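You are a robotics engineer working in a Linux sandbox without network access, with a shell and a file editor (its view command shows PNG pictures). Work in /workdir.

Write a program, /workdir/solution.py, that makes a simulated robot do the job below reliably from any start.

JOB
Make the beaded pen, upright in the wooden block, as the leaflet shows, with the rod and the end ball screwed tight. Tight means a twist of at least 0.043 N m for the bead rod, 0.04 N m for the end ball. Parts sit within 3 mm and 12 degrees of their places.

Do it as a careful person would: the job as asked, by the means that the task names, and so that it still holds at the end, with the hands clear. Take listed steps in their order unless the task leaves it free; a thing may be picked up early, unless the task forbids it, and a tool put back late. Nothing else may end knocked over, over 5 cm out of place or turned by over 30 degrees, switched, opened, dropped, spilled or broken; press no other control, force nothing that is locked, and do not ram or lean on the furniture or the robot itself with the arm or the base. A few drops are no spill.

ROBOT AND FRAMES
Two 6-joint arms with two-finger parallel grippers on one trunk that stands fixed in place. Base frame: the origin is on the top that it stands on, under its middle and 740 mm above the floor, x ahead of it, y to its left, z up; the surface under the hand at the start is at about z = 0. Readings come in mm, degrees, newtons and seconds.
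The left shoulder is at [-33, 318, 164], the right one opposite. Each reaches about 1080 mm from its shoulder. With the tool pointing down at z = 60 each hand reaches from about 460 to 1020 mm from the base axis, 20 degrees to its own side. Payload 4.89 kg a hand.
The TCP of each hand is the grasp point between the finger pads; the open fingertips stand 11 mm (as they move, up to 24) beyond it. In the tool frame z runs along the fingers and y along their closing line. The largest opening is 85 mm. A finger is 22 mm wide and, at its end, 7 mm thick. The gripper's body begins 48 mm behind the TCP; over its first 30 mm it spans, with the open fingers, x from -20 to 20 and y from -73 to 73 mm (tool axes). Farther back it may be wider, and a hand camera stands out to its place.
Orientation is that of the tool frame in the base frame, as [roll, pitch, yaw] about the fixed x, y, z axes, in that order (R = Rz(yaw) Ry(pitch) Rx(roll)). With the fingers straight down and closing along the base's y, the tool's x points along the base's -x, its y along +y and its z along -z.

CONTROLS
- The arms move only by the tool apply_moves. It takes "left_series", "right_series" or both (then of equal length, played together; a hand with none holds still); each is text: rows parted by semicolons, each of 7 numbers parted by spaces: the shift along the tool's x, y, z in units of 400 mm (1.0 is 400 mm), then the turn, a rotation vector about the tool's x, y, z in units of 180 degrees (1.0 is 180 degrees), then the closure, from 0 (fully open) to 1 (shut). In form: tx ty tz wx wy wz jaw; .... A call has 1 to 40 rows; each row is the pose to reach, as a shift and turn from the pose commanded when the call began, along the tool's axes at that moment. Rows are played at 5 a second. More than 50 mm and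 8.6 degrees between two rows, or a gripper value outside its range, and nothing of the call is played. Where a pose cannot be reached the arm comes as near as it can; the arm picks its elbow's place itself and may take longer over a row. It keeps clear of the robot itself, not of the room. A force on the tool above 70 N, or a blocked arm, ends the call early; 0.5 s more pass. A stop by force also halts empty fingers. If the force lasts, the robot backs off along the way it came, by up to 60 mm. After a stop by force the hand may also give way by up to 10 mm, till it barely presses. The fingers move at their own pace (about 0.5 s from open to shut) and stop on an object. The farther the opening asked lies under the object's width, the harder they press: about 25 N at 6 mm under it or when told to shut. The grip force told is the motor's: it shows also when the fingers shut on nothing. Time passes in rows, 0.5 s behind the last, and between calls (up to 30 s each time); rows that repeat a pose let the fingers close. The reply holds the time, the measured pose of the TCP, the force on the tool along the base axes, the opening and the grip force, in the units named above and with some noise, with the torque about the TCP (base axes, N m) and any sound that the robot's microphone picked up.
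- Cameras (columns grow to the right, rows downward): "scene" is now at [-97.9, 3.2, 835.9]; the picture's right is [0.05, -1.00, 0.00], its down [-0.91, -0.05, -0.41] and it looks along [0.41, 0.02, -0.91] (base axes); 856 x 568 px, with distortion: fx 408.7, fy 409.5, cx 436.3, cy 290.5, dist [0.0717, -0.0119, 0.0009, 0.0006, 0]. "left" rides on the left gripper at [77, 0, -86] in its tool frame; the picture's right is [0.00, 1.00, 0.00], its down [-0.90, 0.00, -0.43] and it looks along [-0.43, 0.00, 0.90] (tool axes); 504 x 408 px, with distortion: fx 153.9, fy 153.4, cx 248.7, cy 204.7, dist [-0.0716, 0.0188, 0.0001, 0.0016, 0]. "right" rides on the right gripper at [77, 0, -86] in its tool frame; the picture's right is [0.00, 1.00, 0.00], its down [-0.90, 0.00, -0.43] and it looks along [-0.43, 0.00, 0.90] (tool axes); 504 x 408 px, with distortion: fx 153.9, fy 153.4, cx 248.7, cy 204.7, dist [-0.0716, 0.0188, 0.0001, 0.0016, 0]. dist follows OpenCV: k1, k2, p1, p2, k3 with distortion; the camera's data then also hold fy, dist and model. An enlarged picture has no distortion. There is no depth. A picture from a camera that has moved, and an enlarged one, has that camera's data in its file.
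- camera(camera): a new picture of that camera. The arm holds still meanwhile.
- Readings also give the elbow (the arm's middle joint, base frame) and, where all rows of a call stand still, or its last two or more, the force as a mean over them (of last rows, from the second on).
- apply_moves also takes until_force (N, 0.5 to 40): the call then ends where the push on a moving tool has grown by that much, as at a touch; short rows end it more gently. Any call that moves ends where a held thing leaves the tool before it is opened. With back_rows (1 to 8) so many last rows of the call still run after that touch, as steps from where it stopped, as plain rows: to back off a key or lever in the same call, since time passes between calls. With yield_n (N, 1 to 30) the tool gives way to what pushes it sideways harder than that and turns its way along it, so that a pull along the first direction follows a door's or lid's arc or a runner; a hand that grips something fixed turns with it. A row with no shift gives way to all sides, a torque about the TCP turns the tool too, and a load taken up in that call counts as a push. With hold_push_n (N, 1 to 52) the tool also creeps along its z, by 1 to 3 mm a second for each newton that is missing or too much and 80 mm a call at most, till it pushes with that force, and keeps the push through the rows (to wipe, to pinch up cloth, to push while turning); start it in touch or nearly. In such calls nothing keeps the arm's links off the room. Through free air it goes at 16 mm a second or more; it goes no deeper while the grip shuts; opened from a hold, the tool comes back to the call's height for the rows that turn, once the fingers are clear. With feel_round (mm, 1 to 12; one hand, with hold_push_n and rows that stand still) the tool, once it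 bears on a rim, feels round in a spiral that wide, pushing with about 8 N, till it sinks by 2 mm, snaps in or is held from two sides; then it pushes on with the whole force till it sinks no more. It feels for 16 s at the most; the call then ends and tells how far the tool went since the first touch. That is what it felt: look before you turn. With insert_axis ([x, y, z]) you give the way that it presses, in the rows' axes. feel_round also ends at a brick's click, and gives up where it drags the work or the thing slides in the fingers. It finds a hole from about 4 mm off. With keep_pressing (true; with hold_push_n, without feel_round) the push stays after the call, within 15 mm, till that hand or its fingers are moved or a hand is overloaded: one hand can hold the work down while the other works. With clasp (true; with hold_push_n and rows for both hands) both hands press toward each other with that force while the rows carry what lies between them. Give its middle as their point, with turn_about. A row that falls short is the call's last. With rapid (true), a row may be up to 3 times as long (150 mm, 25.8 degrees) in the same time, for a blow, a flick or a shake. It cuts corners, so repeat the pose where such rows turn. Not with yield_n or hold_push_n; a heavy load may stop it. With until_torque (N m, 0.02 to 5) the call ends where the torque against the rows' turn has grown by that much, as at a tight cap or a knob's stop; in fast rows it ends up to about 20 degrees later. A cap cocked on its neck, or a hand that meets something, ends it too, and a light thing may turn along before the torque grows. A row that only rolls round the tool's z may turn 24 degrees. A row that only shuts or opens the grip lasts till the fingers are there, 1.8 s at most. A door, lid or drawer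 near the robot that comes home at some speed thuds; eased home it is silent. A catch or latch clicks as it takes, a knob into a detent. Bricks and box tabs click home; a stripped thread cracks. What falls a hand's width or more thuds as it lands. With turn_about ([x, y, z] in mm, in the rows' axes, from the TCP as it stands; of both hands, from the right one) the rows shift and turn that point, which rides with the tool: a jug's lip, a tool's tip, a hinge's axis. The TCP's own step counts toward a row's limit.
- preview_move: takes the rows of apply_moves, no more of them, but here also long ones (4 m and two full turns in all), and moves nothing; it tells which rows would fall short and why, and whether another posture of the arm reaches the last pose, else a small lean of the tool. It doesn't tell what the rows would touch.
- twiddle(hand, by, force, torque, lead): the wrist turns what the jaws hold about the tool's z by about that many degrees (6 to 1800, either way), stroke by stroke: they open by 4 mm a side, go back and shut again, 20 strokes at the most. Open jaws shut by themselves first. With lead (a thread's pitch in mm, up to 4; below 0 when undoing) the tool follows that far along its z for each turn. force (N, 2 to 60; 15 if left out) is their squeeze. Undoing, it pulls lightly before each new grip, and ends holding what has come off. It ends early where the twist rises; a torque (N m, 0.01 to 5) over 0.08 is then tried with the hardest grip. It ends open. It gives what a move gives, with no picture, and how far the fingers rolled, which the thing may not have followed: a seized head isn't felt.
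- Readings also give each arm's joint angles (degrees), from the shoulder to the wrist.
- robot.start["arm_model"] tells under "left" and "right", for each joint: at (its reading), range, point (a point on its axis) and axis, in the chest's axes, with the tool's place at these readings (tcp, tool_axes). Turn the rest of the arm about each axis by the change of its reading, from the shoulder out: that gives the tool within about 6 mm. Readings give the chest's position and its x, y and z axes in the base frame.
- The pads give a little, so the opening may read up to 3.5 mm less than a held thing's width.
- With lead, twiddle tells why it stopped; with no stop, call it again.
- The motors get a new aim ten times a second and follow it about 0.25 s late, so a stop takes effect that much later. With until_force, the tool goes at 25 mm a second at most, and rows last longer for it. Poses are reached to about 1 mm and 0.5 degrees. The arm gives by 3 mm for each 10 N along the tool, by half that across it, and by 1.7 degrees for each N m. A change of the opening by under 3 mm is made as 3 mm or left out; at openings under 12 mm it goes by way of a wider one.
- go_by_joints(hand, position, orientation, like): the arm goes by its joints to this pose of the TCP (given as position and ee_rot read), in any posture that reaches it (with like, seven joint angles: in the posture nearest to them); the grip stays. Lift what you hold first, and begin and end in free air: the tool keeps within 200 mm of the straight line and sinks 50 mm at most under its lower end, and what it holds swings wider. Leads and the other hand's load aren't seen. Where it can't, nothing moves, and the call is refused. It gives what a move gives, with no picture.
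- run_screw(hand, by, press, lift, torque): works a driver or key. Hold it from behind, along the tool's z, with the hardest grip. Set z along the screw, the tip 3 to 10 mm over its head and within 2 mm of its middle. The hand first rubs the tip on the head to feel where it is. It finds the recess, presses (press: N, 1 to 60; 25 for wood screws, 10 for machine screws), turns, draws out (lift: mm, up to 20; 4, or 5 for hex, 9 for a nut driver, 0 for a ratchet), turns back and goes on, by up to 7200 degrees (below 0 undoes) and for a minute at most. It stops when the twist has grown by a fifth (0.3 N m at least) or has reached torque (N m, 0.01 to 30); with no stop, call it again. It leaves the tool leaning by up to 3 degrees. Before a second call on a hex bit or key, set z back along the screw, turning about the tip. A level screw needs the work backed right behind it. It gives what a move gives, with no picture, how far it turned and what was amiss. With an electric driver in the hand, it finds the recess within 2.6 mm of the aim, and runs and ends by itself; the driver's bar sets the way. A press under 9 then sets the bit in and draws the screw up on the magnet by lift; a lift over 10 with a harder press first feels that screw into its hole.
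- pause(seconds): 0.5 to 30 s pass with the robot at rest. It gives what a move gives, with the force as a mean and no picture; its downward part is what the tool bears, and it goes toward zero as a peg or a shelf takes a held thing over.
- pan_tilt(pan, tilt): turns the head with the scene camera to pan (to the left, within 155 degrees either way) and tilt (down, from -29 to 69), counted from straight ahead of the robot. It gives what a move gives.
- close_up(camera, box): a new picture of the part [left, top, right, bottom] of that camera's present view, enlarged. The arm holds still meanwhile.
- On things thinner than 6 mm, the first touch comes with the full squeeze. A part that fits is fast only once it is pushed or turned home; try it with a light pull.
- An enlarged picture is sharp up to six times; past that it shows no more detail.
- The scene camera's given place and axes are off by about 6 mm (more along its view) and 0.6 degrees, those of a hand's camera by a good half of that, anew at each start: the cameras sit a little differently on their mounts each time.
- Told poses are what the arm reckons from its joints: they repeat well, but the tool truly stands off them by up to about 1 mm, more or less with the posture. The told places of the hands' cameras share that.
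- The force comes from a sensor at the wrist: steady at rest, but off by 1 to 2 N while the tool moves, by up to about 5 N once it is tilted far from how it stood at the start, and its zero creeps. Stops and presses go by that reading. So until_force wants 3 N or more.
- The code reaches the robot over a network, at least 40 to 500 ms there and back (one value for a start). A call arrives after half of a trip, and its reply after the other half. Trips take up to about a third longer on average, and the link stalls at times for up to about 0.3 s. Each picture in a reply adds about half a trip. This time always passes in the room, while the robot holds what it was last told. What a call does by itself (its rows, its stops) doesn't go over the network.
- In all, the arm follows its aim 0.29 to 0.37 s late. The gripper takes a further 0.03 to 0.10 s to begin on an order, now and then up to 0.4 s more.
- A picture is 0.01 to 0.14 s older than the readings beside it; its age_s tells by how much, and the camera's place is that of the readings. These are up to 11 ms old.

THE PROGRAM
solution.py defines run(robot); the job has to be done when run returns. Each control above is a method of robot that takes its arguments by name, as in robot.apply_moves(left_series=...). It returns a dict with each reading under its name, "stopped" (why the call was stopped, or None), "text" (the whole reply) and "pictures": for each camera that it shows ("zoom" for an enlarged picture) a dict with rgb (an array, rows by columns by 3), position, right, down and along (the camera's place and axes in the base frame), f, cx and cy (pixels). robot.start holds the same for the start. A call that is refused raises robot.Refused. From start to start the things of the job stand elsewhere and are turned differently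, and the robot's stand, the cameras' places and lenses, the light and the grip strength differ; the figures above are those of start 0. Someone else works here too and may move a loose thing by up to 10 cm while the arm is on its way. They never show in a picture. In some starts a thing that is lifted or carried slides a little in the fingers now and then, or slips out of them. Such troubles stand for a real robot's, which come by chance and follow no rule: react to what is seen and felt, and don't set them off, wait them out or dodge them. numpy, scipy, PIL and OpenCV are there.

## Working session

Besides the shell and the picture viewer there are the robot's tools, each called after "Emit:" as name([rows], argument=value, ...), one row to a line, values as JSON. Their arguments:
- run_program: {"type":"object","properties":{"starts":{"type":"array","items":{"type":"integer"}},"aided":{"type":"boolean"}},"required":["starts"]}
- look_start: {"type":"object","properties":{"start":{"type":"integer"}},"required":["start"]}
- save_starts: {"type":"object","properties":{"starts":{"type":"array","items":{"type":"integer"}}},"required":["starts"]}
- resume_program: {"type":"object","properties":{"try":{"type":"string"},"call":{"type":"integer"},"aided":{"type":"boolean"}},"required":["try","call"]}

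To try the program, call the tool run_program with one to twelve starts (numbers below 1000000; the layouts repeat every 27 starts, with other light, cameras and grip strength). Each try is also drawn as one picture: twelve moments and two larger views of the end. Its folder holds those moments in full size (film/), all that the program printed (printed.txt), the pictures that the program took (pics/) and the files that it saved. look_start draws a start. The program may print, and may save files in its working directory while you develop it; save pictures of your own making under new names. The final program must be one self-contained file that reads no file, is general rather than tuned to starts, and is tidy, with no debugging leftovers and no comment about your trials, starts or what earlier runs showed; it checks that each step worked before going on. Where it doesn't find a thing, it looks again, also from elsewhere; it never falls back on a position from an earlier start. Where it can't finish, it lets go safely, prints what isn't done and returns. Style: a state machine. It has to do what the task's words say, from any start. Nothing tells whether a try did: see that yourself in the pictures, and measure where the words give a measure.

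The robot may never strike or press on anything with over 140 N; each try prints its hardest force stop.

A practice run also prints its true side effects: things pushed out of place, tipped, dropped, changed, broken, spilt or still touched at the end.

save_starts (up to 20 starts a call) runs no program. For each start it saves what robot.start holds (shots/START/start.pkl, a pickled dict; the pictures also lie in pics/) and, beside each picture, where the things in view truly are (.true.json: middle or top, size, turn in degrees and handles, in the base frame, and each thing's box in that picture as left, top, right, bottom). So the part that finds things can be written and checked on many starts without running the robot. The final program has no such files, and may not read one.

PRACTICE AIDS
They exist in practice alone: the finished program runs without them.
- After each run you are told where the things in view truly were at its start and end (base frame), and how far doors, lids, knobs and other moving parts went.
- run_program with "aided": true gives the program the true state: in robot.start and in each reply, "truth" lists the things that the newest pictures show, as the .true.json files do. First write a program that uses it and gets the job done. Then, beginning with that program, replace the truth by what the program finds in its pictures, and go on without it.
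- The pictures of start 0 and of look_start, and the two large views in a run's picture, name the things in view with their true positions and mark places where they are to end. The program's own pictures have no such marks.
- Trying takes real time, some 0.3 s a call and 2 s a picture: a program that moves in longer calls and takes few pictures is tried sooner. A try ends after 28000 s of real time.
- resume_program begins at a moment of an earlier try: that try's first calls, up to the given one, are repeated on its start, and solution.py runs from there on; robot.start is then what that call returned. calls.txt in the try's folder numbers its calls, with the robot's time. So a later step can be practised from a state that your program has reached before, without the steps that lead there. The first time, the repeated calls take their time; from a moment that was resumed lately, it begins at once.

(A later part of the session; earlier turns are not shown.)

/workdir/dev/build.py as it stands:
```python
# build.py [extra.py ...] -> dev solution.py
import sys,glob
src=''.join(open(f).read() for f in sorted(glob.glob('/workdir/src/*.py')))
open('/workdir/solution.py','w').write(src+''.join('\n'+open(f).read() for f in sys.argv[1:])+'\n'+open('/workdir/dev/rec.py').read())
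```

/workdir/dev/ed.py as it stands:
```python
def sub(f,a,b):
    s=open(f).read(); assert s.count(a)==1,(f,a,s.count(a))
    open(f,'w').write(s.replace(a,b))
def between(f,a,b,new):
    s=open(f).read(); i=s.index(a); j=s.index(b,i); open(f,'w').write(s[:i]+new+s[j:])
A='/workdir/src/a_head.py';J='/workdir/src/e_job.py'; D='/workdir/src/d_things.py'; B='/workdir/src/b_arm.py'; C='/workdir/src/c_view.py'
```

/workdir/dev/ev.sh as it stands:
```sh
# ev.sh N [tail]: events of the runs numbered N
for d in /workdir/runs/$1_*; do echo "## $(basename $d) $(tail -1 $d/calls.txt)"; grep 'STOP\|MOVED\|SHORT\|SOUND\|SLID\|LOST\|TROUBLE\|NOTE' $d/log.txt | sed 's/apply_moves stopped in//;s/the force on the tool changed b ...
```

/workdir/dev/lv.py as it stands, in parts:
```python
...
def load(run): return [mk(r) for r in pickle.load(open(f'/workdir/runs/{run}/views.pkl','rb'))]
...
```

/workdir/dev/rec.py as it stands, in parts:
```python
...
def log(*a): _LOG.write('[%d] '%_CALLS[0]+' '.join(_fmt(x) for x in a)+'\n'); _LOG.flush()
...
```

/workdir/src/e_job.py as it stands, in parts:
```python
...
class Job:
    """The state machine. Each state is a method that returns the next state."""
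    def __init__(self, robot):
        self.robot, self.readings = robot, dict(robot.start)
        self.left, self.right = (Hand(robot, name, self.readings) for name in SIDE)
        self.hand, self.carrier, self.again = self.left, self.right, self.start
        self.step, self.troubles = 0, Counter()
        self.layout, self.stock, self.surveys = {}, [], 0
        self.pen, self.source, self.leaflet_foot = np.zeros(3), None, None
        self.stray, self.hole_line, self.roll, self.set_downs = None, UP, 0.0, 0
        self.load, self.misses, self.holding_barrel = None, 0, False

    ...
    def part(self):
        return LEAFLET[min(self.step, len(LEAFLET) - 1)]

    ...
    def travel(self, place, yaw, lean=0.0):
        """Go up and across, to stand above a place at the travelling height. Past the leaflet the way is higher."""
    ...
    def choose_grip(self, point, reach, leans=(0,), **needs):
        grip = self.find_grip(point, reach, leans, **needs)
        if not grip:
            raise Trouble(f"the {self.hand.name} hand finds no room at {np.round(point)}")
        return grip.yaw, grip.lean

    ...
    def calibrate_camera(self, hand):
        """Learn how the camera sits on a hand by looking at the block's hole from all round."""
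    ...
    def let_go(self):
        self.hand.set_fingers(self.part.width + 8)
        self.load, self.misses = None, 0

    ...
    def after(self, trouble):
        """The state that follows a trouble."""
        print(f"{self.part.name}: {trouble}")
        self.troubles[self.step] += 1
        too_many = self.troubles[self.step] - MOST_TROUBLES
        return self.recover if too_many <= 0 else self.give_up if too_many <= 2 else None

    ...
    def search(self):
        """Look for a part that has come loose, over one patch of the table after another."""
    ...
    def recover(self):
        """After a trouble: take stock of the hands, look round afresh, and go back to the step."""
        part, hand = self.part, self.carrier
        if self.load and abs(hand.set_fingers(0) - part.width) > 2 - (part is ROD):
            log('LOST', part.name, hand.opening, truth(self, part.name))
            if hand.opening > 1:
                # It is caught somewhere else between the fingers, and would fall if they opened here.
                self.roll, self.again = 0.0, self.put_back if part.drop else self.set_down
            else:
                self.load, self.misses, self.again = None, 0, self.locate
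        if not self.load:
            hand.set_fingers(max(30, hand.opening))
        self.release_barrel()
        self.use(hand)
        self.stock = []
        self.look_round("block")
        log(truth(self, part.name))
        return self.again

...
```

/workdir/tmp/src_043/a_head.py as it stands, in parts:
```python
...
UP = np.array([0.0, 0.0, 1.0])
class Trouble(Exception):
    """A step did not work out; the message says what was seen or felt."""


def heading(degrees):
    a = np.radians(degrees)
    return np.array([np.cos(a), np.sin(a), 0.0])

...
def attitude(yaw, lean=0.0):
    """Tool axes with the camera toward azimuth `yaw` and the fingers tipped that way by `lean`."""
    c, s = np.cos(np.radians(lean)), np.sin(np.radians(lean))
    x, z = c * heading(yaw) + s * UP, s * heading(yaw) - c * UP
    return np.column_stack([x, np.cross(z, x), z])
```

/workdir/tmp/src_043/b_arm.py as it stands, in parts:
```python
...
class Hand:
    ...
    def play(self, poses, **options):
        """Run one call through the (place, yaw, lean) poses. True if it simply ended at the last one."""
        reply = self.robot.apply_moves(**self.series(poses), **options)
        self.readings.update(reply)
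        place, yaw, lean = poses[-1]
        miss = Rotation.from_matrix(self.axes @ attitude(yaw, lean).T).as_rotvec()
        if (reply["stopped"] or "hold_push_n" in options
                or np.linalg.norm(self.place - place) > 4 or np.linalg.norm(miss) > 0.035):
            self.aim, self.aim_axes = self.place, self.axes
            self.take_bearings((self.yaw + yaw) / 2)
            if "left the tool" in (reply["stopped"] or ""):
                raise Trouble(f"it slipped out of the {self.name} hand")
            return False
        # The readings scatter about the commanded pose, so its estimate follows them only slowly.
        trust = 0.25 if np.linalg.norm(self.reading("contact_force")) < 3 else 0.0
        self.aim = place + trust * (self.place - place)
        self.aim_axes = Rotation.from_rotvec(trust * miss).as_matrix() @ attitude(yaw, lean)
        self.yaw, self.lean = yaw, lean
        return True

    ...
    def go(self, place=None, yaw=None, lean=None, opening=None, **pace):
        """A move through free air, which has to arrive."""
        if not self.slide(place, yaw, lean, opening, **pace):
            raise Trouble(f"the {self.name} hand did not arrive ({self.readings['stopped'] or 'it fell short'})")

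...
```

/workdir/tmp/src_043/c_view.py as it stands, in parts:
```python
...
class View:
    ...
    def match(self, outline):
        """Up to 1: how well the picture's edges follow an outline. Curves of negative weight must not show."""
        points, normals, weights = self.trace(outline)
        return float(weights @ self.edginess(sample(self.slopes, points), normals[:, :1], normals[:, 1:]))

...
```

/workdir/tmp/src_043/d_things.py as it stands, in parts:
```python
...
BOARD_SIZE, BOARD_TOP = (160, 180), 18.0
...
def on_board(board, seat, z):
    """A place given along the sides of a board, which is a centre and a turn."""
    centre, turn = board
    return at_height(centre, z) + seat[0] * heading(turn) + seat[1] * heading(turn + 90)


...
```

Emit:
run_program(starts=[54,55,56,57,58,59,60,61,62,63], aided=true)

```text
start 54: the program ran to its end; ended at 1200 s after 588 calls; force stops 0; side effects: none; picture: runs/045_start54/film.png
truly, at the start (base frame, mm): wooden pen block middle [232.0, -26.0, 23.0], turned -94.0 degrees; short pen barrel middle [322.0, 233.0, 54.0], turned -91.0 degrees; brass ink cartridge middle [322.0, 163.0, 57.0], turned -91.0 degrees; pink bead middle [244.0, -161.0, 31.0], turned -72.0 degrees; gold spacer middle [328.0, -244.0, 28.0], turned -72.0 degrees; white bead middle [208.0, -228.0, 32.0], turned -72.0 degrees; big teal bead middle [260.0, -211.0, 34.0], turned -72.0 degrees; yellow bead middle [297.0, -145.0, 32.0], turned -72.0 degrees; gold spacer middle [192.0, -178.0, 28.0], turned -72.0 degrees; pink bead middle [276.0, -260.0, 31.0], turned -72.0 degrees; bead rod middle [237.0, 234.0, 66.0], turned -91.0 degrees; end ball middle [237.0, 164.0, 32.0], turned -91.0 degrees; beaded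 pen leaflet middle [557.0, -8.0, 133.0], turned -92.0 degrees; black bead middle [313.0, -194.0, 31.0], turned -72.0 degrees; mica tub middle [615.0, -620.0, 35.0], turned -74.0 degrees; bead board middle [260.0, -211.0, 16.0], turned -72.0 degrees
truly, at the end (base frame, mm): wooden pen block middle [231.0, -26.0, 23.0], turned -94.0 degrees; short pen barrel middle [231.0, -26.0, 46.0], turned -144.0 degrees; pink bead middle [231.0, -25.0, 160.0], turned -100.0 degrees; gold spacer middle [231.0, -25.0, 153.0], turned -108.0 degrees; white bead middle [230.0, -25.0, 116.0], turned -96.0 degrees; big teal bead middle [231.0, -25.0, 130.0], turned -105.0 degrees; yellow bead middle [231.0, -25.0, 144.0], turned -136.0 degrees; gold spacer middle [231.0, -25.0, 108.0], turned -79.0 degrees; pink bead middle [231.0, -25.0, 100.0], turned -89.0 degrees; bead rod middle [231.0, -26.0, 124.0], turned -145.0 degrees; end ball middle [231.0, -26.0, 173.0], turned 141.0 degrees; black bead middle [313.0, -194.0, 31.0], turned -72.0 degrees; bead board middle [260.0, -211.0, 16.0], turned -72.0 degrees; pen parts board middle [280.0, 199.0, 24.0], turned -91.0 degrees; red bead middle [224.0, -277.0, 32.0], turned -72.0 degrees; beaded pen leaflet middle [557.0, -8.0, 133.0], turned -92.0 degrees
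barrel: in place
cartridge: in place
bead rod: in place
pink bead: in place
gold spacer: in place
white bead: in place
teal bead: in place
yellow bead: in place
gold spacer: in place
pink bead: in place
end ball: in place
The pen is finished.

start 55: the program ran to its end; ended at 1134 s after 555 calls; force stops 0; side effects: none; picture: runs/045_start55/film.png
truly, at the start (base frame, mm): wooden pen block middle [194.0, 31.0, 23.0], turned -80.0 degrees; short pen barrel middle [266.0, 239.0, 54.0], turned -100.0 degrees; brass ink cartridge middle [255.0, 170.0, 57.0], turned -100.0 degrees; pink bead middle [269.0, -123.0, 31.0], turned -69.0 degrees; gold spacer middle [357.0, -201.0, 28.0], turned -69.0 degrees; white bead middle [236.0, -192.0, 32.0], turned -69.0 degrees; big teal bead middle [287.0, -172.0, 34.0], turned -69.0 degrees; yellow bead middle [320.0, -104.0, 32.0], turned -69.0 degrees; gold spacer middle [217.0, -143.0, 28.0], turned -69.0 degrees; pink bead middle [305.0, -221.0, 31.0], turned -69.0 degrees; bead rod middle [183.0, 254.0, 66.0], turned -100.0 degrees; beaded pen leaflet middle [518.0, -34.0, 133.0], turned -89.0 degrees; red bead middle [254.0, -240.0, 32.0], turned -69.0 degrees; black bead middle [338.0, -153.0, 31.0], turned -69.0 degrees; bead board middle [287.0, -172.0, 16.0], turned -69.0 degrees; mica tub middle [565.0, -620.0, 35.0], turned -75.0 degrees
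truly, at the end (base frame, mm): wooden pen block middle [194.0, 30.0, 23.0], turned -80.0 degrees; short pen barrel middle [194.0, 30.0, 46.0], turned -148.0 degrees; pink bead middle [195.0, 30.0, 100.0], turned -96.0 degrees; gold spacer middle [194.0, 30.0, 153.0], turned -156.0 degrees; white bead middle [194.0, 31.0, 116.0], turned -91.0 degrees; big teal bead middle [195.0, 30.0, 130.0], turned -106.0 degrees; yellow bead middle [194.0, 30.0, 144.0], turned -112.0 degrees; gold spacer middle [194.0, 31.0, 108.0], turned -93.0 degrees; pink bead middle [194.0, 30.0, 160.0], turned -101.0 degrees; bead rod middle [194.0, 30.0, 124.0], turned -166.0 degrees; end ball middle [194.0, 30.0, 173.0], turned -73.0 degrees; pen parts board middle [219.0, 212.0, 24.0], turned -101.0 degrees; black bead middle [339.0, -153.0, 31.0], turned -69.0 degrees; bead board middle [287.0, -172.0, 16.0], turned -69.0 degrees; red bead middle [254.0, -240.0, 32.0], turned -69.0 degrees; beaded pen leaflet middle [519.0, -34.0, 133.0], turned -89.0 degrees
barrel: in place
cartridge: in place
bead rod: in place
pink bead: in place
gold spacer: in place
white bead: in place
teal bead: in place
yellow bead: in place
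gold spacer: in place
pink bead: in place
end ball: in place
The pen is finished.

start 56: the program ran to its end; ended at 1090 s after 558 calls; force stops 0; side effects: none; picture: runs/045_start56/film.png
truly, at the start (base frame, mm): wooden pen block middle [171.0, -177.0, 23.0], turned -95.0 degrees; short pen barrel middle [284.0, 81.0, 54.0], turned -65.0 degrees; brass ink cartridge middle [314.0, 18.0, 57.0], turned -65.0 degrees; pink bead middle [229.0, -292.0, 31.0], turned -85.0 degrees; gold spacer middle [294.0, -390.0, 28.0], turned -85.0 degrees; white bead middle [179.0, -349.0, 32.0], turned -85.0 degrees; big teal bead middle [234.0, -344.0, 34.0], turned -85.0 degrees; yellow bead middle [284.0, -287.0, 32.0], turned -85.0 degrees; gold spacer middle [175.0, -297.0, 28.0], turned -85.0 degrees; pink bead middle [239.0, -395.0, 31.0], turned -85.0 degrees; bead rod middle [207.0, 45.0, 66.0], turned -65.0 degrees; end ball middle [236.0, -19.0, 32.0], turned -65.0 degrees; beaded pen leaflet middle [510.0, -111.0, 133.0], turned -87.0 degrees; pen parts board middle [262.0, 32.0, 24.0], turned -65.0 degrees; purple t-shirt middle [51.0, -840.0, 28.0], its own corners (two of the hem, then the upper outer ends) [[33.0, -903.0, 2.0], [120.0, -874.0, 2.0], [147.0, -844.0, 1.0], [-31.0, -884.0, 1.0]], the middle of its top edge [72.0, -740.0, 2.0], 20% lying open; mica tub middle [565.0, -770.0, 35.0], turned -74.0 degrees
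truly, at the end (base frame, mm): wooden pen block middle [167.0, -180.0, 23.0], turned -94.0 degrees; short pen barrel middle [167.0, -180.0, 46.0], turned -124.0 degrees; pink bead middle [167.0, -180.0, 100.0], turned -105.0 degrees; gold spacer middle [167.0, -180.0, 153.0], turned -106.0 degrees; white bead middle [167.0, -180.0, 116.0], turned -87.0 degrees; big teal bead middle [167.0, -180.0, 130.0], turned -87.0 degrees; yellow bead middle [167.0, -180.0, 144.0], turned -132.0 degrees; gold spacer middle [167.0, -180.0, 108.0], turned -148.0 degrees; pink bead middle [167.0, -180.0, 160.0], turned -106.0 degrees; bead rod middle [167.0, -180.0, 124.0], turned -137.0 degrees; end ball middle [167.0, -180.0, 173.0], turned -39.0 degrees; black bead middle [289.0, -338.0, 31.0], turned -85.0 degrees; bead board middle [234.0, -344.0, 16.0], turned -85.0 degrees; red bead middle [184.0, -401.0, 32.0], turned -85.0 degrees; pen parts board middle [262.0, 32.0, 24.0], turned -65.0 degrees; beaded pen leaflet middle [510.0, -111.0, 133.0], turned -87.0 degrees
barrel: in place
cartridge: in place
bead rod: in place
pink bead: in place
gold spacer: in place
white bead: in place
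teal bead: in place
yellow bead: in place
gold spacer: in place
pink bead: in place
end ball: in place
The pen is finished.

start 57: the program ran to its end; ended at 1263 s after 565 calls; force stops 0; side effects: none; picture: runs/045_start57/film.png
truly, at the start (base frame, mm): wooden pen block middle [282.0, 22.0, 23.0], turned -90.0 degrees; short pen barrel middle [388.0, 286.0, 54.0], turned -104.0 degrees; brass ink cartridge middle [372.0, 218.0, 57.0], turned -104.0 degrees; pink bead middle [314.0, -93.0, 31.0], turned -94.0 degrees; gold spacer middle [362.0, -200.0, 28.0], turned -94.0 degrees; white bead middle [256.0, -141.0, 32.0], turned -94.0 degrees; big teal bead middle [311.0, -145.0, 34.0], turned -94.0 degrees; yellow bead middle [369.0, -97.0, 32.0], turned -94.0 degrees; gold spacer middle [259.0, -89.0, 28.0], turned -94.0 degrees; pink bead middle [307.0, -196.0, 31.0], turned -94.0 degrees; bead rod middle [306.0, 307.0, 66.0], turned -104.0 degrees; end ball middle [289.0, 239.0, 32.0], turned -104.0 degrees; beaded pen leaflet middle [590.0, 67.0, 133.0], turned -82.0 degrees; pen parts board middle [341.0, 262.0, 24.0], turned -104.0 degrees; mica tub middle [665.0, -570.0, 35.0], turned -74.0 degrees; black bead middle [365.0, -149.0, 31.0], turned -94.0 degrees
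truly, at the end (base frame, mm): wooden pen block middle [282.0, 22.0, 23.0], turned -90.0 degrees; short pen barrel middle [282.0, 22.0, 46.0], turned -149.0 degrees; pink bead middle [282.0, 22.0, 100.0], turned -128.0 degrees; gold spacer middle [282.0, 22.0, 153.0], turned -125.0 degrees; white bead middle [282.0, 22.0, 116.0], turned -124.0 degrees; big teal bead middle [282.0, 22.0, 130.0], turned -124.0 degrees; yellow bead middle [282.0, 22.0, 144.0], turned -128.0 degrees; gold spacer middle [281.0, 22.0, 108.0], turned -126.0 degrees; pink bead middle [282.0, 22.0, 160.0], turned -123.0 degrees; bead rod middle [282.0, 22.0, 124.0], turned -168.0 degrees; end ball middle [282.0, 22.0, 173.0], turned -77.0 degrees; black bead middle [365.0, -149.0, 31.0], turned -94.0 degrees; bead board middle [311.0, -145.0, 16.0], turned -94.0 degrees; red bead middle [252.0, -193.0, 32.0], turned -94.0 degrees; pen parts board middle [341.0, 262.0, 24.0], turned -104.0 degrees; beaded pen leaflet middle [590.0, 67.0, 133.0], turned -82.0 degrees
barrel: in place
cartridge: in place
bead rod: in place
pink bead: in place
gold spacer: in place
white bead: in place
teal bead: in place
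yellow bead: in place
gold spacer: in place
pink bead: in place
end ball: in place
The pen is finished.

start 58: the program ran to its end; ended at 1082 s after 559 calls; force stops 0; side effects: none; picture: runs/045_start58/film.png
truly, at the start (base frame, mm): wooden pen block middle [281.0, 18.0, 23.0], turned -97.0 degrees; short pen barrel middle [399.0, 283.0, 54.0], turned -97.0 degrees; brass ink cartridge middle [391.0, 214.0, 57.0], turned -97.0 degrees; pink bead middle [380.0, -88.0, 31.0], turned -90.0 degrees; gold spacer middle [436.0, -191.0, 28.0], turned -90.0 degrees; white bead middle [325.0, -140.0, 32.0], turned -90.0 degrees; big teal bead middle [380.0, -140.0, 34.0], turned -90.0 degrees; yellow bead middle [435.0, -87.0, 32.0], turned -90.0 degrees; gold spacer middle [325.0, -88.0, 28.0], turned -90.0 degrees; pink bead middle [381.0, -192.0, 31.0], turned -90.0 degrees; bead rod middle [314.0, 294.0, 66.0], turned -97.0 degrees; end ball middle [306.0, 224.0, 32.0], turned -97.0 degrees; beaded pen leaflet middle [617.0, 88.0, 133.0], turned -91.0 degrees; mica tub middle [665.0, -570.0, 35.0], turned -74.0 degrees; black bead middle [435.0, -139.0, 31.0], turned -90.0 degrees; red bead middle [326.0, -192.0, 32.0], turned -90.0 degrees
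truly, at the end (base frame, mm): wooden pen block middle [281.0, 18.0, 23.0], turned -97.0 degrees; short pen barrel middle [280.0, 19.0, 46.0], turned -147.0 degrees; pink bead middle [280.0, 19.0, 100.0], turned -111.0 degrees; gold spacer middle [280.0, 19.0, 153.0], turned -175.0 degrees; white bead middle [280.0, 19.0, 116.0], turned -127.0 degrees; big teal bead middle [280.0, 19.0, 130.0], turned -127.0 degrees; yellow bead middle [280.0, 19.0, 144.0], turned -174.0 degrees; gold spacer middle [280.0, 19.0, 108.0], turned -144.0 degrees; pink bead middle [280.0, 19.0, 160.0], turned -127.0 degrees; bead rod middle [280.0, 18.0, 124.0], turned -130.0 degrees; end ball middle [280.0, 18.0, 173.0], turned 138.0 degrees; bead board middle [380.0, -140.0, 16.0], turned -90.0 degrees; red bead middle [326.0, -192.0, 32.0], turned -90.0 degrees; black bead middle [435.0, -139.0, 31.0], turned -90.0 degrees; pen parts board middle [355.0, 253.0, 24.0], turned -97.0 degrees; beaded pen leaflet middle [617.0, 88.0, 133.0], turned -91.0 degrees
barrel: in place
cartridge: in place
bead rod: in place
pink bead: in place
gold spacer: in place
white bead: in place
teal bead: in place
yellow bead: in place
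gold spacer: in place
pink bead: in place
end ball: in place
The pen is finished.

start 59: the program ran to its end; ended at 1105 s after 566 calls; force stops 0; side effects: none; picture: runs/045_start59/film.png
truly, at the start (base frame, mm): wooden pen block middle [252.0, -99.0, 23.0], turned -115.0 degrees; short pen barrel middle [314.0, 132.0, 54.0], turned -103.0 degrees; brass ink cartridge middle [300.0, 64.0, 57.0], turned -103.0 degrees; pink bead middle [334.0, -220.0, 31.0], turned -97.0 degrees; gold spacer middle [376.0, -329.0, 28.0], turned -97.0 degrees; white bead middle [273.0, -265.0, 32.0], turned -97.0 degrees; big teal bead middle [328.0, -271.0, 34.0], turned -97.0 degrees; yellow bead middle [389.0, -226.0, 32.0], turned -97.0 degrees; gold spacer middle [279.0, -213.0, 28.0], turned -97.0 degrees; pink bead middle [322.0, -323.0, 31.0], turned -97.0 degrees; bead rod middle [231.0, 151.0, 66.0], turned -103.0 degrees; end ball middle [216.0, 82.0, 32.0], turned -103.0 degrees; beaded pen leaflet middle [552.0, -93.0, 133.0], turned -91.0 degrees; black bead middle [383.0, -278.0, 31.0], turned -97.0 degrees; mica tub middle [615.0, -720.0, 35.0], turned -74.0 degrees; bead board middle [328.0, -271.0, 16.0], turned -97.0 degrees
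truly, at the end (base frame, mm): wooden pen block middle [251.0, -99.0, 23.0], turned -115.0 degrees; short pen barrel middle [251.0, -99.0, 46.0], turned -154.0 degrees; pink bead middle [251.0, -99.0, 100.0], turned -125.0 degrees; gold spacer middle [252.0, -99.0, 153.0], turned -131.0 degrees; white bead middle [251.0, -99.0, 116.0], turned -135.0 degrees; big teal bead middle [251.0, -99.0, 130.0], turned -135.0 degrees; yellow bead middle [252.0, -99.0, 144.0], turned -171.0 degrees; gold spacer middle [251.0, -99.0, 108.0], turned -146.0 degrees; pink bead middle [252.0, -99.0, 160.0], turned -136.0 degrees; bead rod middle [252.0, -99.0, 124.0], turned -168.0 degrees; end ball middle [252.0, -99.0, 173.0], turned -83.0 degrees; bead board middle [329.0, -271.0, 16.0], turned -97.0 degrees; red bead middle [268.0, -316.0, 32.0], turned -97.0 degrees; black bead middle [383.0, -277.0, 31.0], turned -97.0 degrees; pen parts board middle [267.0, 107.0, 24.0], turned -103.0 degrees; beaded pen leaflet middle [552.0, -93.0, 133.0], turned -91.0 degrees
barrel: in place
cartridge: in place
bead rod: in place
pink bead: in place
gold spacer: in place
white bead: in place
teal bead: in place
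yellow bead: in place
gold spacer: in place
pink bead: in place
end ball: in place
The pen is finished.

start 60: the program ran to its end; ended at 1167 s after 580 calls; force stops 0; side effects: none; picture: runs/045_start60/film.png
truly, at the start (base frame, mm): wooden pen block middle [227.0, -49.0, 23.0], turned -68.0 degrees; short pen barrel middle [311.0, 177.0, 54.0], turned -91.0 degrees; brass ink cartridge middle [310.0, 108.0, 57.0], turned -91.0 degrees; pink bead middle [298.0, -193.0, 31.0], turned -86.0 degrees; gold spacer middle [360.0, -292.0, 28.0], turned -86.0 degrees; white bead middle [247.0, -249.0, 32.0], turned -86.0 degrees; big teal bead middle [302.0, -244.0, 34.0], turned -86.0 degrees; yellow bead middle [352.0, -188.0, 32.0], turned -86.0 degrees; gold spacer middle [243.0, -197.0, 28.0], turned -86.0 degrees; pink bead middle [306.0, -296.0, 31.0], turned -86.0 degrees; bead rod middle [226.0, 179.0, 66.0], turned -91.0 degrees; end ball middle [224.0, 109.0, 32.0], turned -91.0 degrees; beaded pen leaflet middle [542.0, -53.0, 133.0], turned -84.0 degrees; black bead middle [356.0, -240.0, 31.0], turned -86.0 degrees; pen parts board middle [270.0, 143.0, 24.0], turned -91.0 degrees; bead board middle [302.0, -244.0, 16.0], turned -86.0 degrees
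truly, at the end (base frame, mm): wooden pen block middle [149.0, -63.0, 23.0], turned -69.0 degrees; short pen barrel middle [148.0, -63.0, 46.0], turned -133.0 degrees; pink bead middle [148.0, -63.0, 100.0], turned -142.0 degrees; gold spacer middle [148.0, -63.0, 153.0], turned 172.0 degrees; white bead middle [148.0, -63.0, 116.0], turned -128.0 degrees; big teal bead middle [148.0, -62.0, 130.0], turned -133.0 degrees; yellow bead middle [148.0, -63.0, 144.0], turned -150.0 degrees; gold spacer middle [148.0, -62.0, 108.0], turned -130.0 degrees; pink bead middle [149.0, -63.0, 160.0], turned -131.0 degrees; bead rod middle [149.0, -63.0, 124.0], turned -140.0 degrees; end ball middle [149.0, -63.0, 173.0], turned -56.0 degrees; bead board middle [301.0, -245.0, 16.0], turned -86.0 degrees; pen parts board middle [270.0, 143.0, 24.0], turned -91.0 degrees; red bead middle [250.0, -301.0, 32.0], turned -86.0 degrees; black bead middle [356.0, -240.0, 31.0], turned -86.0 degrees; beaded pen leaflet middle [542.0, -53.0, 133.0], turned -84.0 degrees
barrel: the block's hole is not where it should be
barrel: in place
cartridge: in place
bead rod: in place
pink bead: in place
gold spacer: in place
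white bead: in place
teal bead: in place
yellow bead: in place
gold spacer: in place
pink bead: in place
end ball: in place
The pen is finished.

start 61: the program ran to its end; ended at 1932 s after 1062 calls; force stops 0; side effects: none; picture: runs/045_start61/film.png
truly, at the start (base frame, mm): wooden pen block middle [265.0, 52.0, 23.0], turned -112.0 degrees; short pen barrel middle [346.0, 290.0, 54.0], turned -68.0 degrees; brass ink cartridge middle [373.0, 227.0, 57.0], turned -68.0 degrees; pink bead middle [315.0, -91.0, 31.0], turned -82.0 degrees; gold spacer middle [384.0, -186.0, 28.0], turned -82.0 degrees; white bead middle [268.0, -150.0, 32.0], turned -82.0 degrees; big teal bead middle [322.0, -142.0, 34.0], turned -82.0 degrees; yellow bead middle [370.0, -83.0, 32.0], turned -82.0 degrees; gold spacer middle [261.0, -98.0, 28.0], turned -82.0 degrees; pink bead middle [330.0, -194.0, 31.0], turned -82.0 degrees; bead rod middle [267.0, 258.0, 66.0], turned -68.0 degrees; end ball middle [294.0, 194.0, 32.0], turned -68.0 degrees; beaded pen leaflet middle [578.0, -28.0, 133.0], turned -86.0 degrees; black bead middle [377.0, -134.0, 31.0], turned -82.0 degrees; red bead middle [275.0, -201.0, 32.0], turned -82.0 degrees; pen parts board middle [322.0, 243.0, 24.0], turned -68.0 degrees
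truly, at the end (base frame, mm): wooden pen block middle [265.0, 52.0, 23.0], turned -112.0 degrees; short pen barrel middle [265.0, 52.0, 46.0], turned -119.0 degrees; pink bead middle [266.0, 52.0, 100.0], turned -126.0 degrees; gold spacer middle [266.0, 52.0, 153.0], turned -122.0 degrees; white bead middle [266.0, 51.0, 116.0], turned -113.0 degrees; big teal bead middle [266.0, 52.0, 130.0], turned -115.0 degrees; yellow bead middle [266.0, 51.0, 144.0], turned -152.0 degrees; gold spacer middle [266.0, 52.0, 108.0], turned -114.0 degrees; pink bead middle [266.0, 52.0, 160.0], turned -116.0 degrees; bead rod middle [265.0, 52.0, 124.0], turned -129.0 degrees; end ball middle [265.0, 52.0, 173.0], turned -36.0 degrees; black bead middle [377.0, -134.0, 31.0], turned -82.0 degrees; pen parts board middle [322.0, 243.0, 24.0], turned -68.0 degrees; bead board middle [323.0, -142.0, 16.0], turned -82.0 degrees; red bead middle [275.0, -201.0, 32.0], turned -82.0 degrees; beaded pen leaflet middle [578.0, -28.0, 133.0], turned -86.0 degrees
barrel: in place
cartridge: in place
bead rod: in place
pink bead: in place
gold spacer: in place
white bead: in place
teal bead: in place
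yellow bead: it has slipped from its place in the fingers
yellow bead: it slipped out of the left hand
yellow bead: in place
gold spacer: in place
pink bead: in place
end ball: in place
The pen is finished.

start 62: the program ran to its end; ended at 1095 s after 555 calls; force stops 0; side effects: none; picture: runs/045_start62/film.png
truly, at the start (base frame, mm): wooden pen block middle [233.0, -80.0, 23.0], turned -92.0 degrees; short pen barrel middle [328.0, 122.0, 54.0], turned -91.0 degrees; brass ink cartridge middle [328.0, 53.0, 57.0], turned -91.0 degrees; pink bead middle [303.0, -207.0, 31.0], turned -109.0 degrees; gold spacer middle [322.0, -323.0, 28.0], turned -109.0 degrees; white bead middle [234.0, -239.0, 32.0], turned -109.0 degrees; big teal bead middle [286.0, -256.0, 34.0], turned -109.0 degrees; yellow bead middle [355.0, -225.0, 32.0], turned -109.0 degrees; gold spacer middle [251.0, -189.0, 28.0], turned -109.0 degrees; pink bead middle [270.0, -306.0, 31.0], turned -109.0 degrees; bead rod middle [243.0, 123.0, 66.0], turned -91.0 degrees; end ball middle [242.0, 53.0, 32.0], turned -91.0 degrees; beaded pen leaflet middle [544.0, -144.0, 133.0], turned -93.0 degrees; pen parts board middle [287.0, 88.0, 24.0], turned -91.0 degrees; black bead middle [339.0, -274.0, 31.0], turned -109.0 degrees; bead board middle [286.0, -256.0, 16.0], turned -109.0 degrees
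truly, at the end (base frame, mm): wooden pen block middle [232.0, -80.0, 23.0], turned -92.0 degrees; short pen barrel middle [232.0, -80.0, 46.0], turned -143.0 degrees; pink bead middle [233.0, -80.0, 100.0], turned -147.0 degrees; gold spacer middle [232.0, -80.0, 153.0], turned -143.0 degrees; white bead middle [233.0, -80.0, 116.0], turned -142.0 degrees; big teal bead middle [233.0, -80.0, 130.0], turned -143.0 degrees; yellow bead middle [233.0, -80.0, 144.0], turned -148.0 degrees; gold spacer middle [233.0, -80.0, 108.0], turned -166.0 degrees; pink bead middle [232.0, -80.0, 160.0], turned -141.0 degrees; bead rod middle [232.0, -80.0, 124.0], turned -137.0 degrees; end ball middle [232.0, -80.0, 173.0], turned -62.0 degrees; pen parts board middle [288.0, 88.0, 24.0], turned -91.0 degrees; red bead middle [218.0, -288.0, 32.0], turned -109.0 degrees; bead board middle [287.0, -256.0, 16.0], turned -109.0 degrees; black bead middle [339.0, -274.0, 31.0], turned -109.0 degrees; beaded pen leaflet middle [544.0, -144.0, 133.0], turned -93.0 degrees
barrel: in place
cartridge: in place
bead rod: in place
pink bead: in place
gold spacer: in place
white bead: in place
teal bead: in place
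yellow bead: in place
gold spacer: in place
pink bead: in place
end ball: in place
The pen is finished.

start 63: the program ran to its end; ended at 1514 s after 787 calls; force stops 0; side effects: none; picture: runs/045_start63/film.png
truly, at the start (base frame, mm): wooden pen block middle [166.0, -103.0, 23.0], turned -75.0 degrees; short pen barrel middle [267.0, 143.0, 54.0], turned -94.0 degrees; brass ink cartridge middle [263.0, 74.0, 57.0], turned -94.0 degrees; pink bead middle [238.0, -233.0, 31.0], turned -79.0 degrees; gold spacer middle [311.0, -325.0, 28.0], turned -79.0 degrees; white bead middle [193.0, -294.0, 32.0], turned -79.0 degrees; big teal bead middle [247.0, -284.0, 34.0], turned -79.0 degrees; yellow bead middle [292.0, -223.0, 32.0], turned -79.0 degrees; gold spacer middle [184.0, -243.0, 28.0], turned -79.0 degrees; pink bead middle [257.0, -335.0, 31.0], turned -79.0 degrees; bead rod middle [182.0, 149.0, 66.0], turned -94.0 degrees; end ball middle [177.0, 80.0, 32.0], turned -94.0 degrees; beaded pen leaflet middle [475.0, -111.0, 133.0], turned -92.0 degrees; mica tub middle [565.0, -720.0, 35.0], turned -74.0 degrees; pen parts board middle [225.0, 111.0, 24.0], turned -94.0 degrees; black bead middle [301.0, -274.0, 31.0], turned -79.0 degrees
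truly, at the end (base frame, mm): wooden pen block middle [166.0, -103.0, 23.0], turned -75.0 degrees; short pen barrel middle [166.0, -103.0, 46.0], turned -147.0 degrees; pink bead middle [166.0, -102.0, 100.0], turned 0.0 degrees; gold spacer middle [166.0, -102.0, 153.0], turned 154.0 degrees; white bead middle [166.0, -103.0, 116.0], turned -116.0 degrees; big teal bead middle [166.0, -103.0, 130.0], turned -124.0 degrees; yellow bead middle [166.0, -102.0, 144.0], turned -130.0 degrees; gold spacer middle [166.0, -102.0, 108.0], turned -130.0 degrees; pink bead middle [166.0, -102.0, 160.0], turned -112.0 degrees; bead rod middle [166.0, -103.0, 124.0], turned 179.0 degrees; end ball middle [166.0, -103.0, 173.0], turned -30.0 degrees; black bead middle [302.0, -274.0, 31.0], turned -79.0 degrees; bead board middle [248.0, -285.0, 16.0], turned -79.0 degrees; pen parts board middle [226.0, 111.0, 24.0], turned -94.0 degrees; red bead middle [203.0, -346.0, 32.0], turned -79.0 degrees; beaded pen leaflet middle [475.0, -111.0, 133.0], turned -92.0 degrees
barrel: in place
cartridge: in place
bead rod: in place
pink bead: it has slipped from its place in the fingers
pink bead: in place
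gold spacer: in place
white bead: in place
teal bead: in place
yellow bead: in place
gold spacer: in place
pink bead: in place
end ball: it does not go on
end ball: in place
The pen is finished.
```

```bash
cd /workdir; sh dev/ev.sh 045 | grep -v 'MOVED short' | sed 's/  */ /g;s/\.0\([],]\)/\1/g' | cut -c1-150; cat > dev/tw.py <<'E'
# tw.py NNN: twist readings and thread angles
import re,glob,sys
for d in sorted(glob.glob('/workdir/runs/%s_*'%sys.argv[1])):
    out=[]
    for l in open(d+'/log.txt'):
        if re.match(r'\[\d+\] (wrench|\[\(|turned)',l):
            y={m[0]:float(m[1]) for m in re.findall(r"\('([^']+)', \[[^\]]+\], (-?[\d.]+)",l)}
            w=lambda a:(a+180)%360-180
            s=l.split()[1][:1]
            if s=='[' and 'short pe' not in y: continue
            if 'short pe' in y and 'bead rod' in y: s+=' r%d'%w(y['bead rod']-y['short pe'])
            if 'end ball' in y and 'bead rod' in y: s+=' b%d'%w(y['end ball']-y['bead rod'])
            m=re.search(r'wrench \S+ \[([^\]]+)\]',l)
            if m: s+=' <%s>'%' '.join(m[1].split())
            if s[0]!='w' or m: out.append(s)
    print(d[-7:],' | '.join(out))
E
python3 dev/tw.py 045; python3 dev/tw.py 044
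```

```text
## 045_start54 588 1200.1 s close_up
[488] NOTE miss 1 [('end ball', [230, -26, 200], 141, 7)]
## 045_start55 555 1134.1 s close_up
## 045_start56 558 1090.1 s close_up
## 045_start57 565 1262.7 s close_up
[345] NOTE miss 1 [('big teal', [282, 22, 196], -125, 1)]
## 045_start58 559 1082.0 s close_up
[361] SLID yellow bead [ 0.09 0.01 16.8 1. ] [-0.16 0.57 14.9 1. ] at [281.8 18.5 234.9]
[460] SLID end ball [ 0.91 1.11 18.3 2. ] [ 0.6 0.08 17.7 9. ] at [300.5 -39.9 519.7]
## 045_start59 566 1105.3 s close_up
[346] NOTE miss 1 [('big teal', [252, -99, 195], -135, 3)]
## 045_start60 580 1166.9 s close_up
[13] MOVED wooden pen block [227. -49. 23.] [150. -65. 23.] -68.0 0
[14] TROUBLE the block's hole is not where it should be
## 045_start61 1062 1931.8 s close_up
[362] TROUBLE it has slipped from its place in the fingers
[363] LOST yellow bead 0 [('yellow b', [266, 51, 266], -53, 22)]
[364] MOVED yellow bead [370. -83. 32.] [359. 24. 7.] 122.0 97
[364] SOUND heard: thud
[461] SLID yellow bead [-5.64 -0.02 16.5 98. ] [ -4.65 0.03 16.98 143. ] at [ 298. -112.8 235.3]
[462] MOVED yellow bead [359. 24. 7.] [243. -3. 8.] 89.0 106
[462] STOP row 29 (left hand): the held thing left the tool; the commanded pose is now the [298, -113.8, 94.8] [-2.1, 1.2, -0.5]
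[462] TROUBLE it slipped out of the left hand
[463] MOVED yellow bead [243. -3. 8.] [220. -8. 7.] -58.0 55
[463] LOST yellow bead 0 [('yellow b', [220, -8, 7], -58, 55)]
[542] MOVED yellow bead [220. -8. 7.] [137. 29. 7.] -77.0 98
[697] SLID yellow bead [-5.99 0.03 18.07 97. ] [ -5.5 -0.01 17.39 142. ] at [ 339.9 -118.3 235.2]
[704] MOVED yellow bead [137. 29. 7.] [ 347. -107. 25.] -30.0 97
[735] SLID yellow bead [-4.05 0.22 17.99 97. ] [ -5.28 0.87 18.24 142. ] at [ 298.7 -124.4 235.6]
[742] MOVED yellow bead [ 347. -107. 25.] [ 287. -115. 25.] 51.0 97
[767] SLID yellow bead [-5.34 0.91 17.9 97. ] [ -5.47 0.45 17.91 142. ] at [ 297.7 -123.8 234.5]
[799] SLID yellow bead [-4.82 0.31 18.21 97. ] [ -4.75 0.96 18.46 142. ] at [ 298.1 -123.7 235.4]
[832] SLID yellow bead [-5.33 -0.49 17.81 55. ] [-6.11 0.86 17.48 17. ] at [ 295.6 -122.6 234.6]
[833] SLID yellow bead [-6.11 0.86 17.48 17. ] [-5.75 0.88 18.13 10. ] at [ 298.3 -124.1 234.9]
[840] MOVED yellow bead [ 287. -115. 25.] [ 294. -121. 24.] -128.0 0
## 045_start62 555 1094.3 s close_up
## 045_start63 787 1513.5 s close_up
[63] SLID barrel [-0. -0.06 34.8 0. ] [-0.56 -0.36 32.8 0. ] at [166.5 -92.6 129.8]
[256] SLID pink bead [ 0.1 0.25 17.9 0. ] [ 2.13 -0.1 -5.8 8. ] at [ 237.7 -233. 235.2]
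[257] SLID pink bead [ 2.13 -0.1 -5.8 8. ] [ 1.81 -0.09 -33.91 9. ] at [ 166.8 -102.7 234.1]
[258] TROUBLE it has slipped from its place in the fingers
[259] LOST pink bead 6.5 [('pink bea', [165, -102, 269], -26, 9), ('pink bea', [257, -335, 31], -79, 0)]
[273] MOVED pink bead [ 257. -335. 31.] [ 267. -300. 24.] 54.0 96
[304] SLID pink bead [-5.27 -0.06 18.89 96. ] [-4.95 -0. 19.8 51. ] at [ 229.4 -307. 235.5]
[311] MOVED pink bead [ 267. -300. 24.] [ 221. -321. 24.] 168.0 110
[342] SLID pink bead [ -5.66 0.12 18.9 110. ] [ -4.57 0.34 18.85 145. ] at [ 219.4 -268.2 235.1]
[343] SLID pink bead [ -4.57 0.34 18.85 145. ] [ -5.07 0.54 18.74 155. ] at [ 218.2 -254.8 234.8]
[350] MOVED pink bead [ 221. -321. 24.] [ 215. -259. 23.] 31.0 180
[589] SLID end ball [-0.43 0.14 18.9 3. ] [-0.64 -0.03 18.2 7. ] at [ 166.6 -103.1 235.2]
[609] NOTE miss 1 [('end ball', [166, -105, 200], 138, 7)]
[631] NOTE miss 0 [('end ball', [166, -106, 200], 139, 6)]
[631] TROUBLE it does not go on
[657] MOVED end ball [177. 80. 32.] [213. 110. 24.] -17.0 0
start54 [ r18 | w r-2 b53 <0. 0.06 0.14 0.08 0.07> | t b-74 | t b-74 | w r-1 b-74 <0.16 0.11 0.07>
start55 [ r9 | w r-17 b64 <0.07 0.09 0.11 0.08 0.07> | t b-68 | w r-18 b93 <0.05 0.06 0.07>
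start56 [ r10 | w r-14 b72 <0.08 0.12 0.1 0.07 0.03> | t b-60 | w r-13 b98 <0.12 0.08 0.06>
start57 [ r3 | w r-19 <0.05 0.11 0.14 0.07 0.03> | t b-67 | w r-19 b91 <0.07 0.12 0.11>
start58 [ r37 | w r17 b33 <0.08 0.1 0.09 0.14 0.11> | t b-93 | w r17 b-92 <0.06 0.16 0.11>
start59 [ r11 | w r-14 b65 <-0.06 -0.05 0.02 0.07 0.1> | t b-73 | w r-14 b85 <0.09 0.07 0.06>
start60 [ | [ r14 | w r-7 b47 <-0.05 0.01 0.07 0.11 0.07> | t b-74 | w r-8 b84 <0.09 0.06 0.02>
start61 [ r9 | w r-10 b58 <0.01 0.02 0.01 0.1 0.1> | t b-65 | w r-11 b93 <0.12 0.19 0.12>
start62 [ r22 | w r6 b45 <0.12 0.15 0.2 0.12 0.16> | t b-83 | w r6 b75 <0.07 0.1 0.04>
start63 [ r-11 | w r-34 b82 <-0.02 0.04 0.09 0.03 0.02> | t b-45 | t b-44 | t b-7 | w r-34 b151 <0.12 0.1 0.05>
start37 [ r13 | w r-5 b51 <0.06 0.09 0.07 0.17 0.1> | t b-75 | w r-4 b83 <0.1 0.04 0.07>
start38 [ r8 | w r-10 b58 <0. 0.02 0.08 0.08 0.16> | t b-78 | t b-78 | t b-78 | t b-77 | t b-79 | t b-79 | t b-76 | t b-79 | w r-10 b-79 <0.06 0.09 0.11>
start39 [ r69 | w r49 b42 <0.06 0.02 0.08 0.14 0.11> | t b-80 | w r48 b79 <0.12 0.05 0.07>
start40 [ r84 | w r59 b48 <0.04 0.08 0.03 0.15 0.07> | t b-80 | w r60 b78 <0.07 0.03 0.05>
start41 [ r21 | w r-2 b53 <0.04 0.07 0.07 0.13 0.04> | t b-75 | w r-3 b84 <0.06 0.02 0.05>
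start42 [ r22 | w r-4 b53 <0.06 0.07 0.08 0.07 0.03> | t b-74 | w r-4 b84 <0.06 0.1 0.07>
start43 [ r0 | w r-18 b-17 <0.05 0.12 0.18 0.17 0.08> | t b-176 | w r-18 b-176 <0.13 0.19 0.17>
start44 [ r16 | w r-5 b54 <0.08 0.06 0.08 0.1 0.11> | t b-74 | w r-5 b84 <0.06 0.1 0.16>
start45 [ r14 | w r-5 b57 <0.07 0.08 0.13 0.07 0.07> | t b-87 | w r-5 b71 <0.06 0.08 0.09>
start46 [ r16 | w r-7 <0.06 0.1 0.08 0.04 0.1> | t b-76 | w r-7 b82 <0.11 0.08 0.04>
```

```bash
cd /workdir && python3 - <<'E'
exec(open('/workdir/dev/ed.py').read())
sub(A,'''    """A step did not work out; the message says what was seen or felt."""
''','''    """A step did not work out; the message says what was seen or felt."""


class Dropped(Trouble):
    """The robot told that a held thing has left its hand."""
''')
sub(B,'raise Trouble(f"it slipped out of the {self.name} hand")','raise Dropped("it slipped out of the hand")')
sub(J,"        self.step, self.troubles = 0, Counter()\n","        self.step, self.troubles, self.dropped = 0, Counter(), False\n")
sub(J,"        self.troubles[self.step] += 1\n","        self.troubles[self.step] += 1\n        self.dropped = isinstance(trouble, Dropped)\n")
sub(J,'''            if hand.opening > 1:
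                # It is caught somewhere else between the fingers, and would fall if they opened here.
                self.roll, self.again = 0.0, self.put_back if part.drop else self.set_down
            else:
                self.load, self.misses, self.again = None, 0, self.locate
''','''            if hand.opening < 1 and (self.dropped or part.drop):
                self.load, self.misses, self.again = None, 0, self.locate
            else:
                # It is caught somewhere else between the fingers, and would fall if they opened here.
                self.roll, self.again = 0.0, self.put_back if part.drop else self.set_down
''')
E
cat dev/x6.py; ls dev
```

```text
# forced troubles
_lift0=Job.lift; _DONE=set()
def _lift(self,upright):
    hand=self.hand; rng=np.random.default_rng(int(self.layout['block'][0][0])*100+self.step)
    if self.step in _DONE: return _lift0(self,upright)
    _DONE.add(self.step)
    if self.part.drop:
        slide={BARREL:rng.choice([8,19]),CARTRIDGE:rng.choice([4,12]),ROD:rng.choice([10,20,36])}[self.part]
        log('NOTE forced slide',self.part.name,slide)
        self.grip(self.part); load=Load(self.part,hand,self.source,upright)
        hand.set_fingers(self.part.width+6); hand.go(hand.aim+slide*UP,step=8,rest=2)
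        nxt=_lift0(self,upright); self.load=load; return nxt
    nxt=_lift0(self,upright)
    if self.part is BALL or rng.random()<0.45:
        log('NOTE forced drop',self.part.name)
        hand.go(at_height(hand.aim,rng.choice([130,200,235]))+[4,0,0]); hand.set_fingers(self.part.width+4); self.robot.pause(seconds=3); hand.set_fingers(0)
        raise Trouble('dropped')
    return nxt
Job.lift=_lift
bases.py
build.py
collect.py
e1.py
e2.py
e3.py
e4.py
e5.py
e6.py
e7.py
e8.py
ed.py
ev.sh
kin.py
last.sh
lay.py
lg.sh
lib0.py
lv.py
mont.py
plan.py
rec.py
sv.py
t1.py
t2.py
t3.py
t4.py
t5.py
t_axis.py
t_col.py
t_map.py
t_tip.py
t_x.py
tw.py
x1.py
x2.py
x3.py
x4.py
x5.py
x6.py
x7.py
```

```bash
cd /workdir && cat > dev/x8.py <<'E'
# drop the ball again and again, to collect views of it
def _cal(self):
    self.again=self.calibrate
    if not self.right.calibrated: self.calibrate_camera(self.right)
    self.step=10; return self.locate
Job.calibrate=_cal
_lift0=Job.lift; _N=[0]
def _lift(self,upright):
    hand=self.hand; _lift0(self,upright); _N[0]+=1
    if _N[0]>6: return None
    spot=on_board(self.layout['parts'],(0,-12),BOARD_TOP)
    yaw,lean=self.choose_grip(spot,27,(30,15,0))
    place=spot+UP*[20,30,55][_N[0]%3]-attitude(yaw,lean)@self.load.point
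    self.travel(place,yaw,lean); hand.go(place,step=20); self.let_go(); self.robot.pause(seconds=3)
    self.stray=spot; self.again=self.locate
    return self.locate
Job.lift=_lift
MOST_TROUBLES=3
E
python3 dev/build.py dev/x8.py
```

```text
(no output)
```

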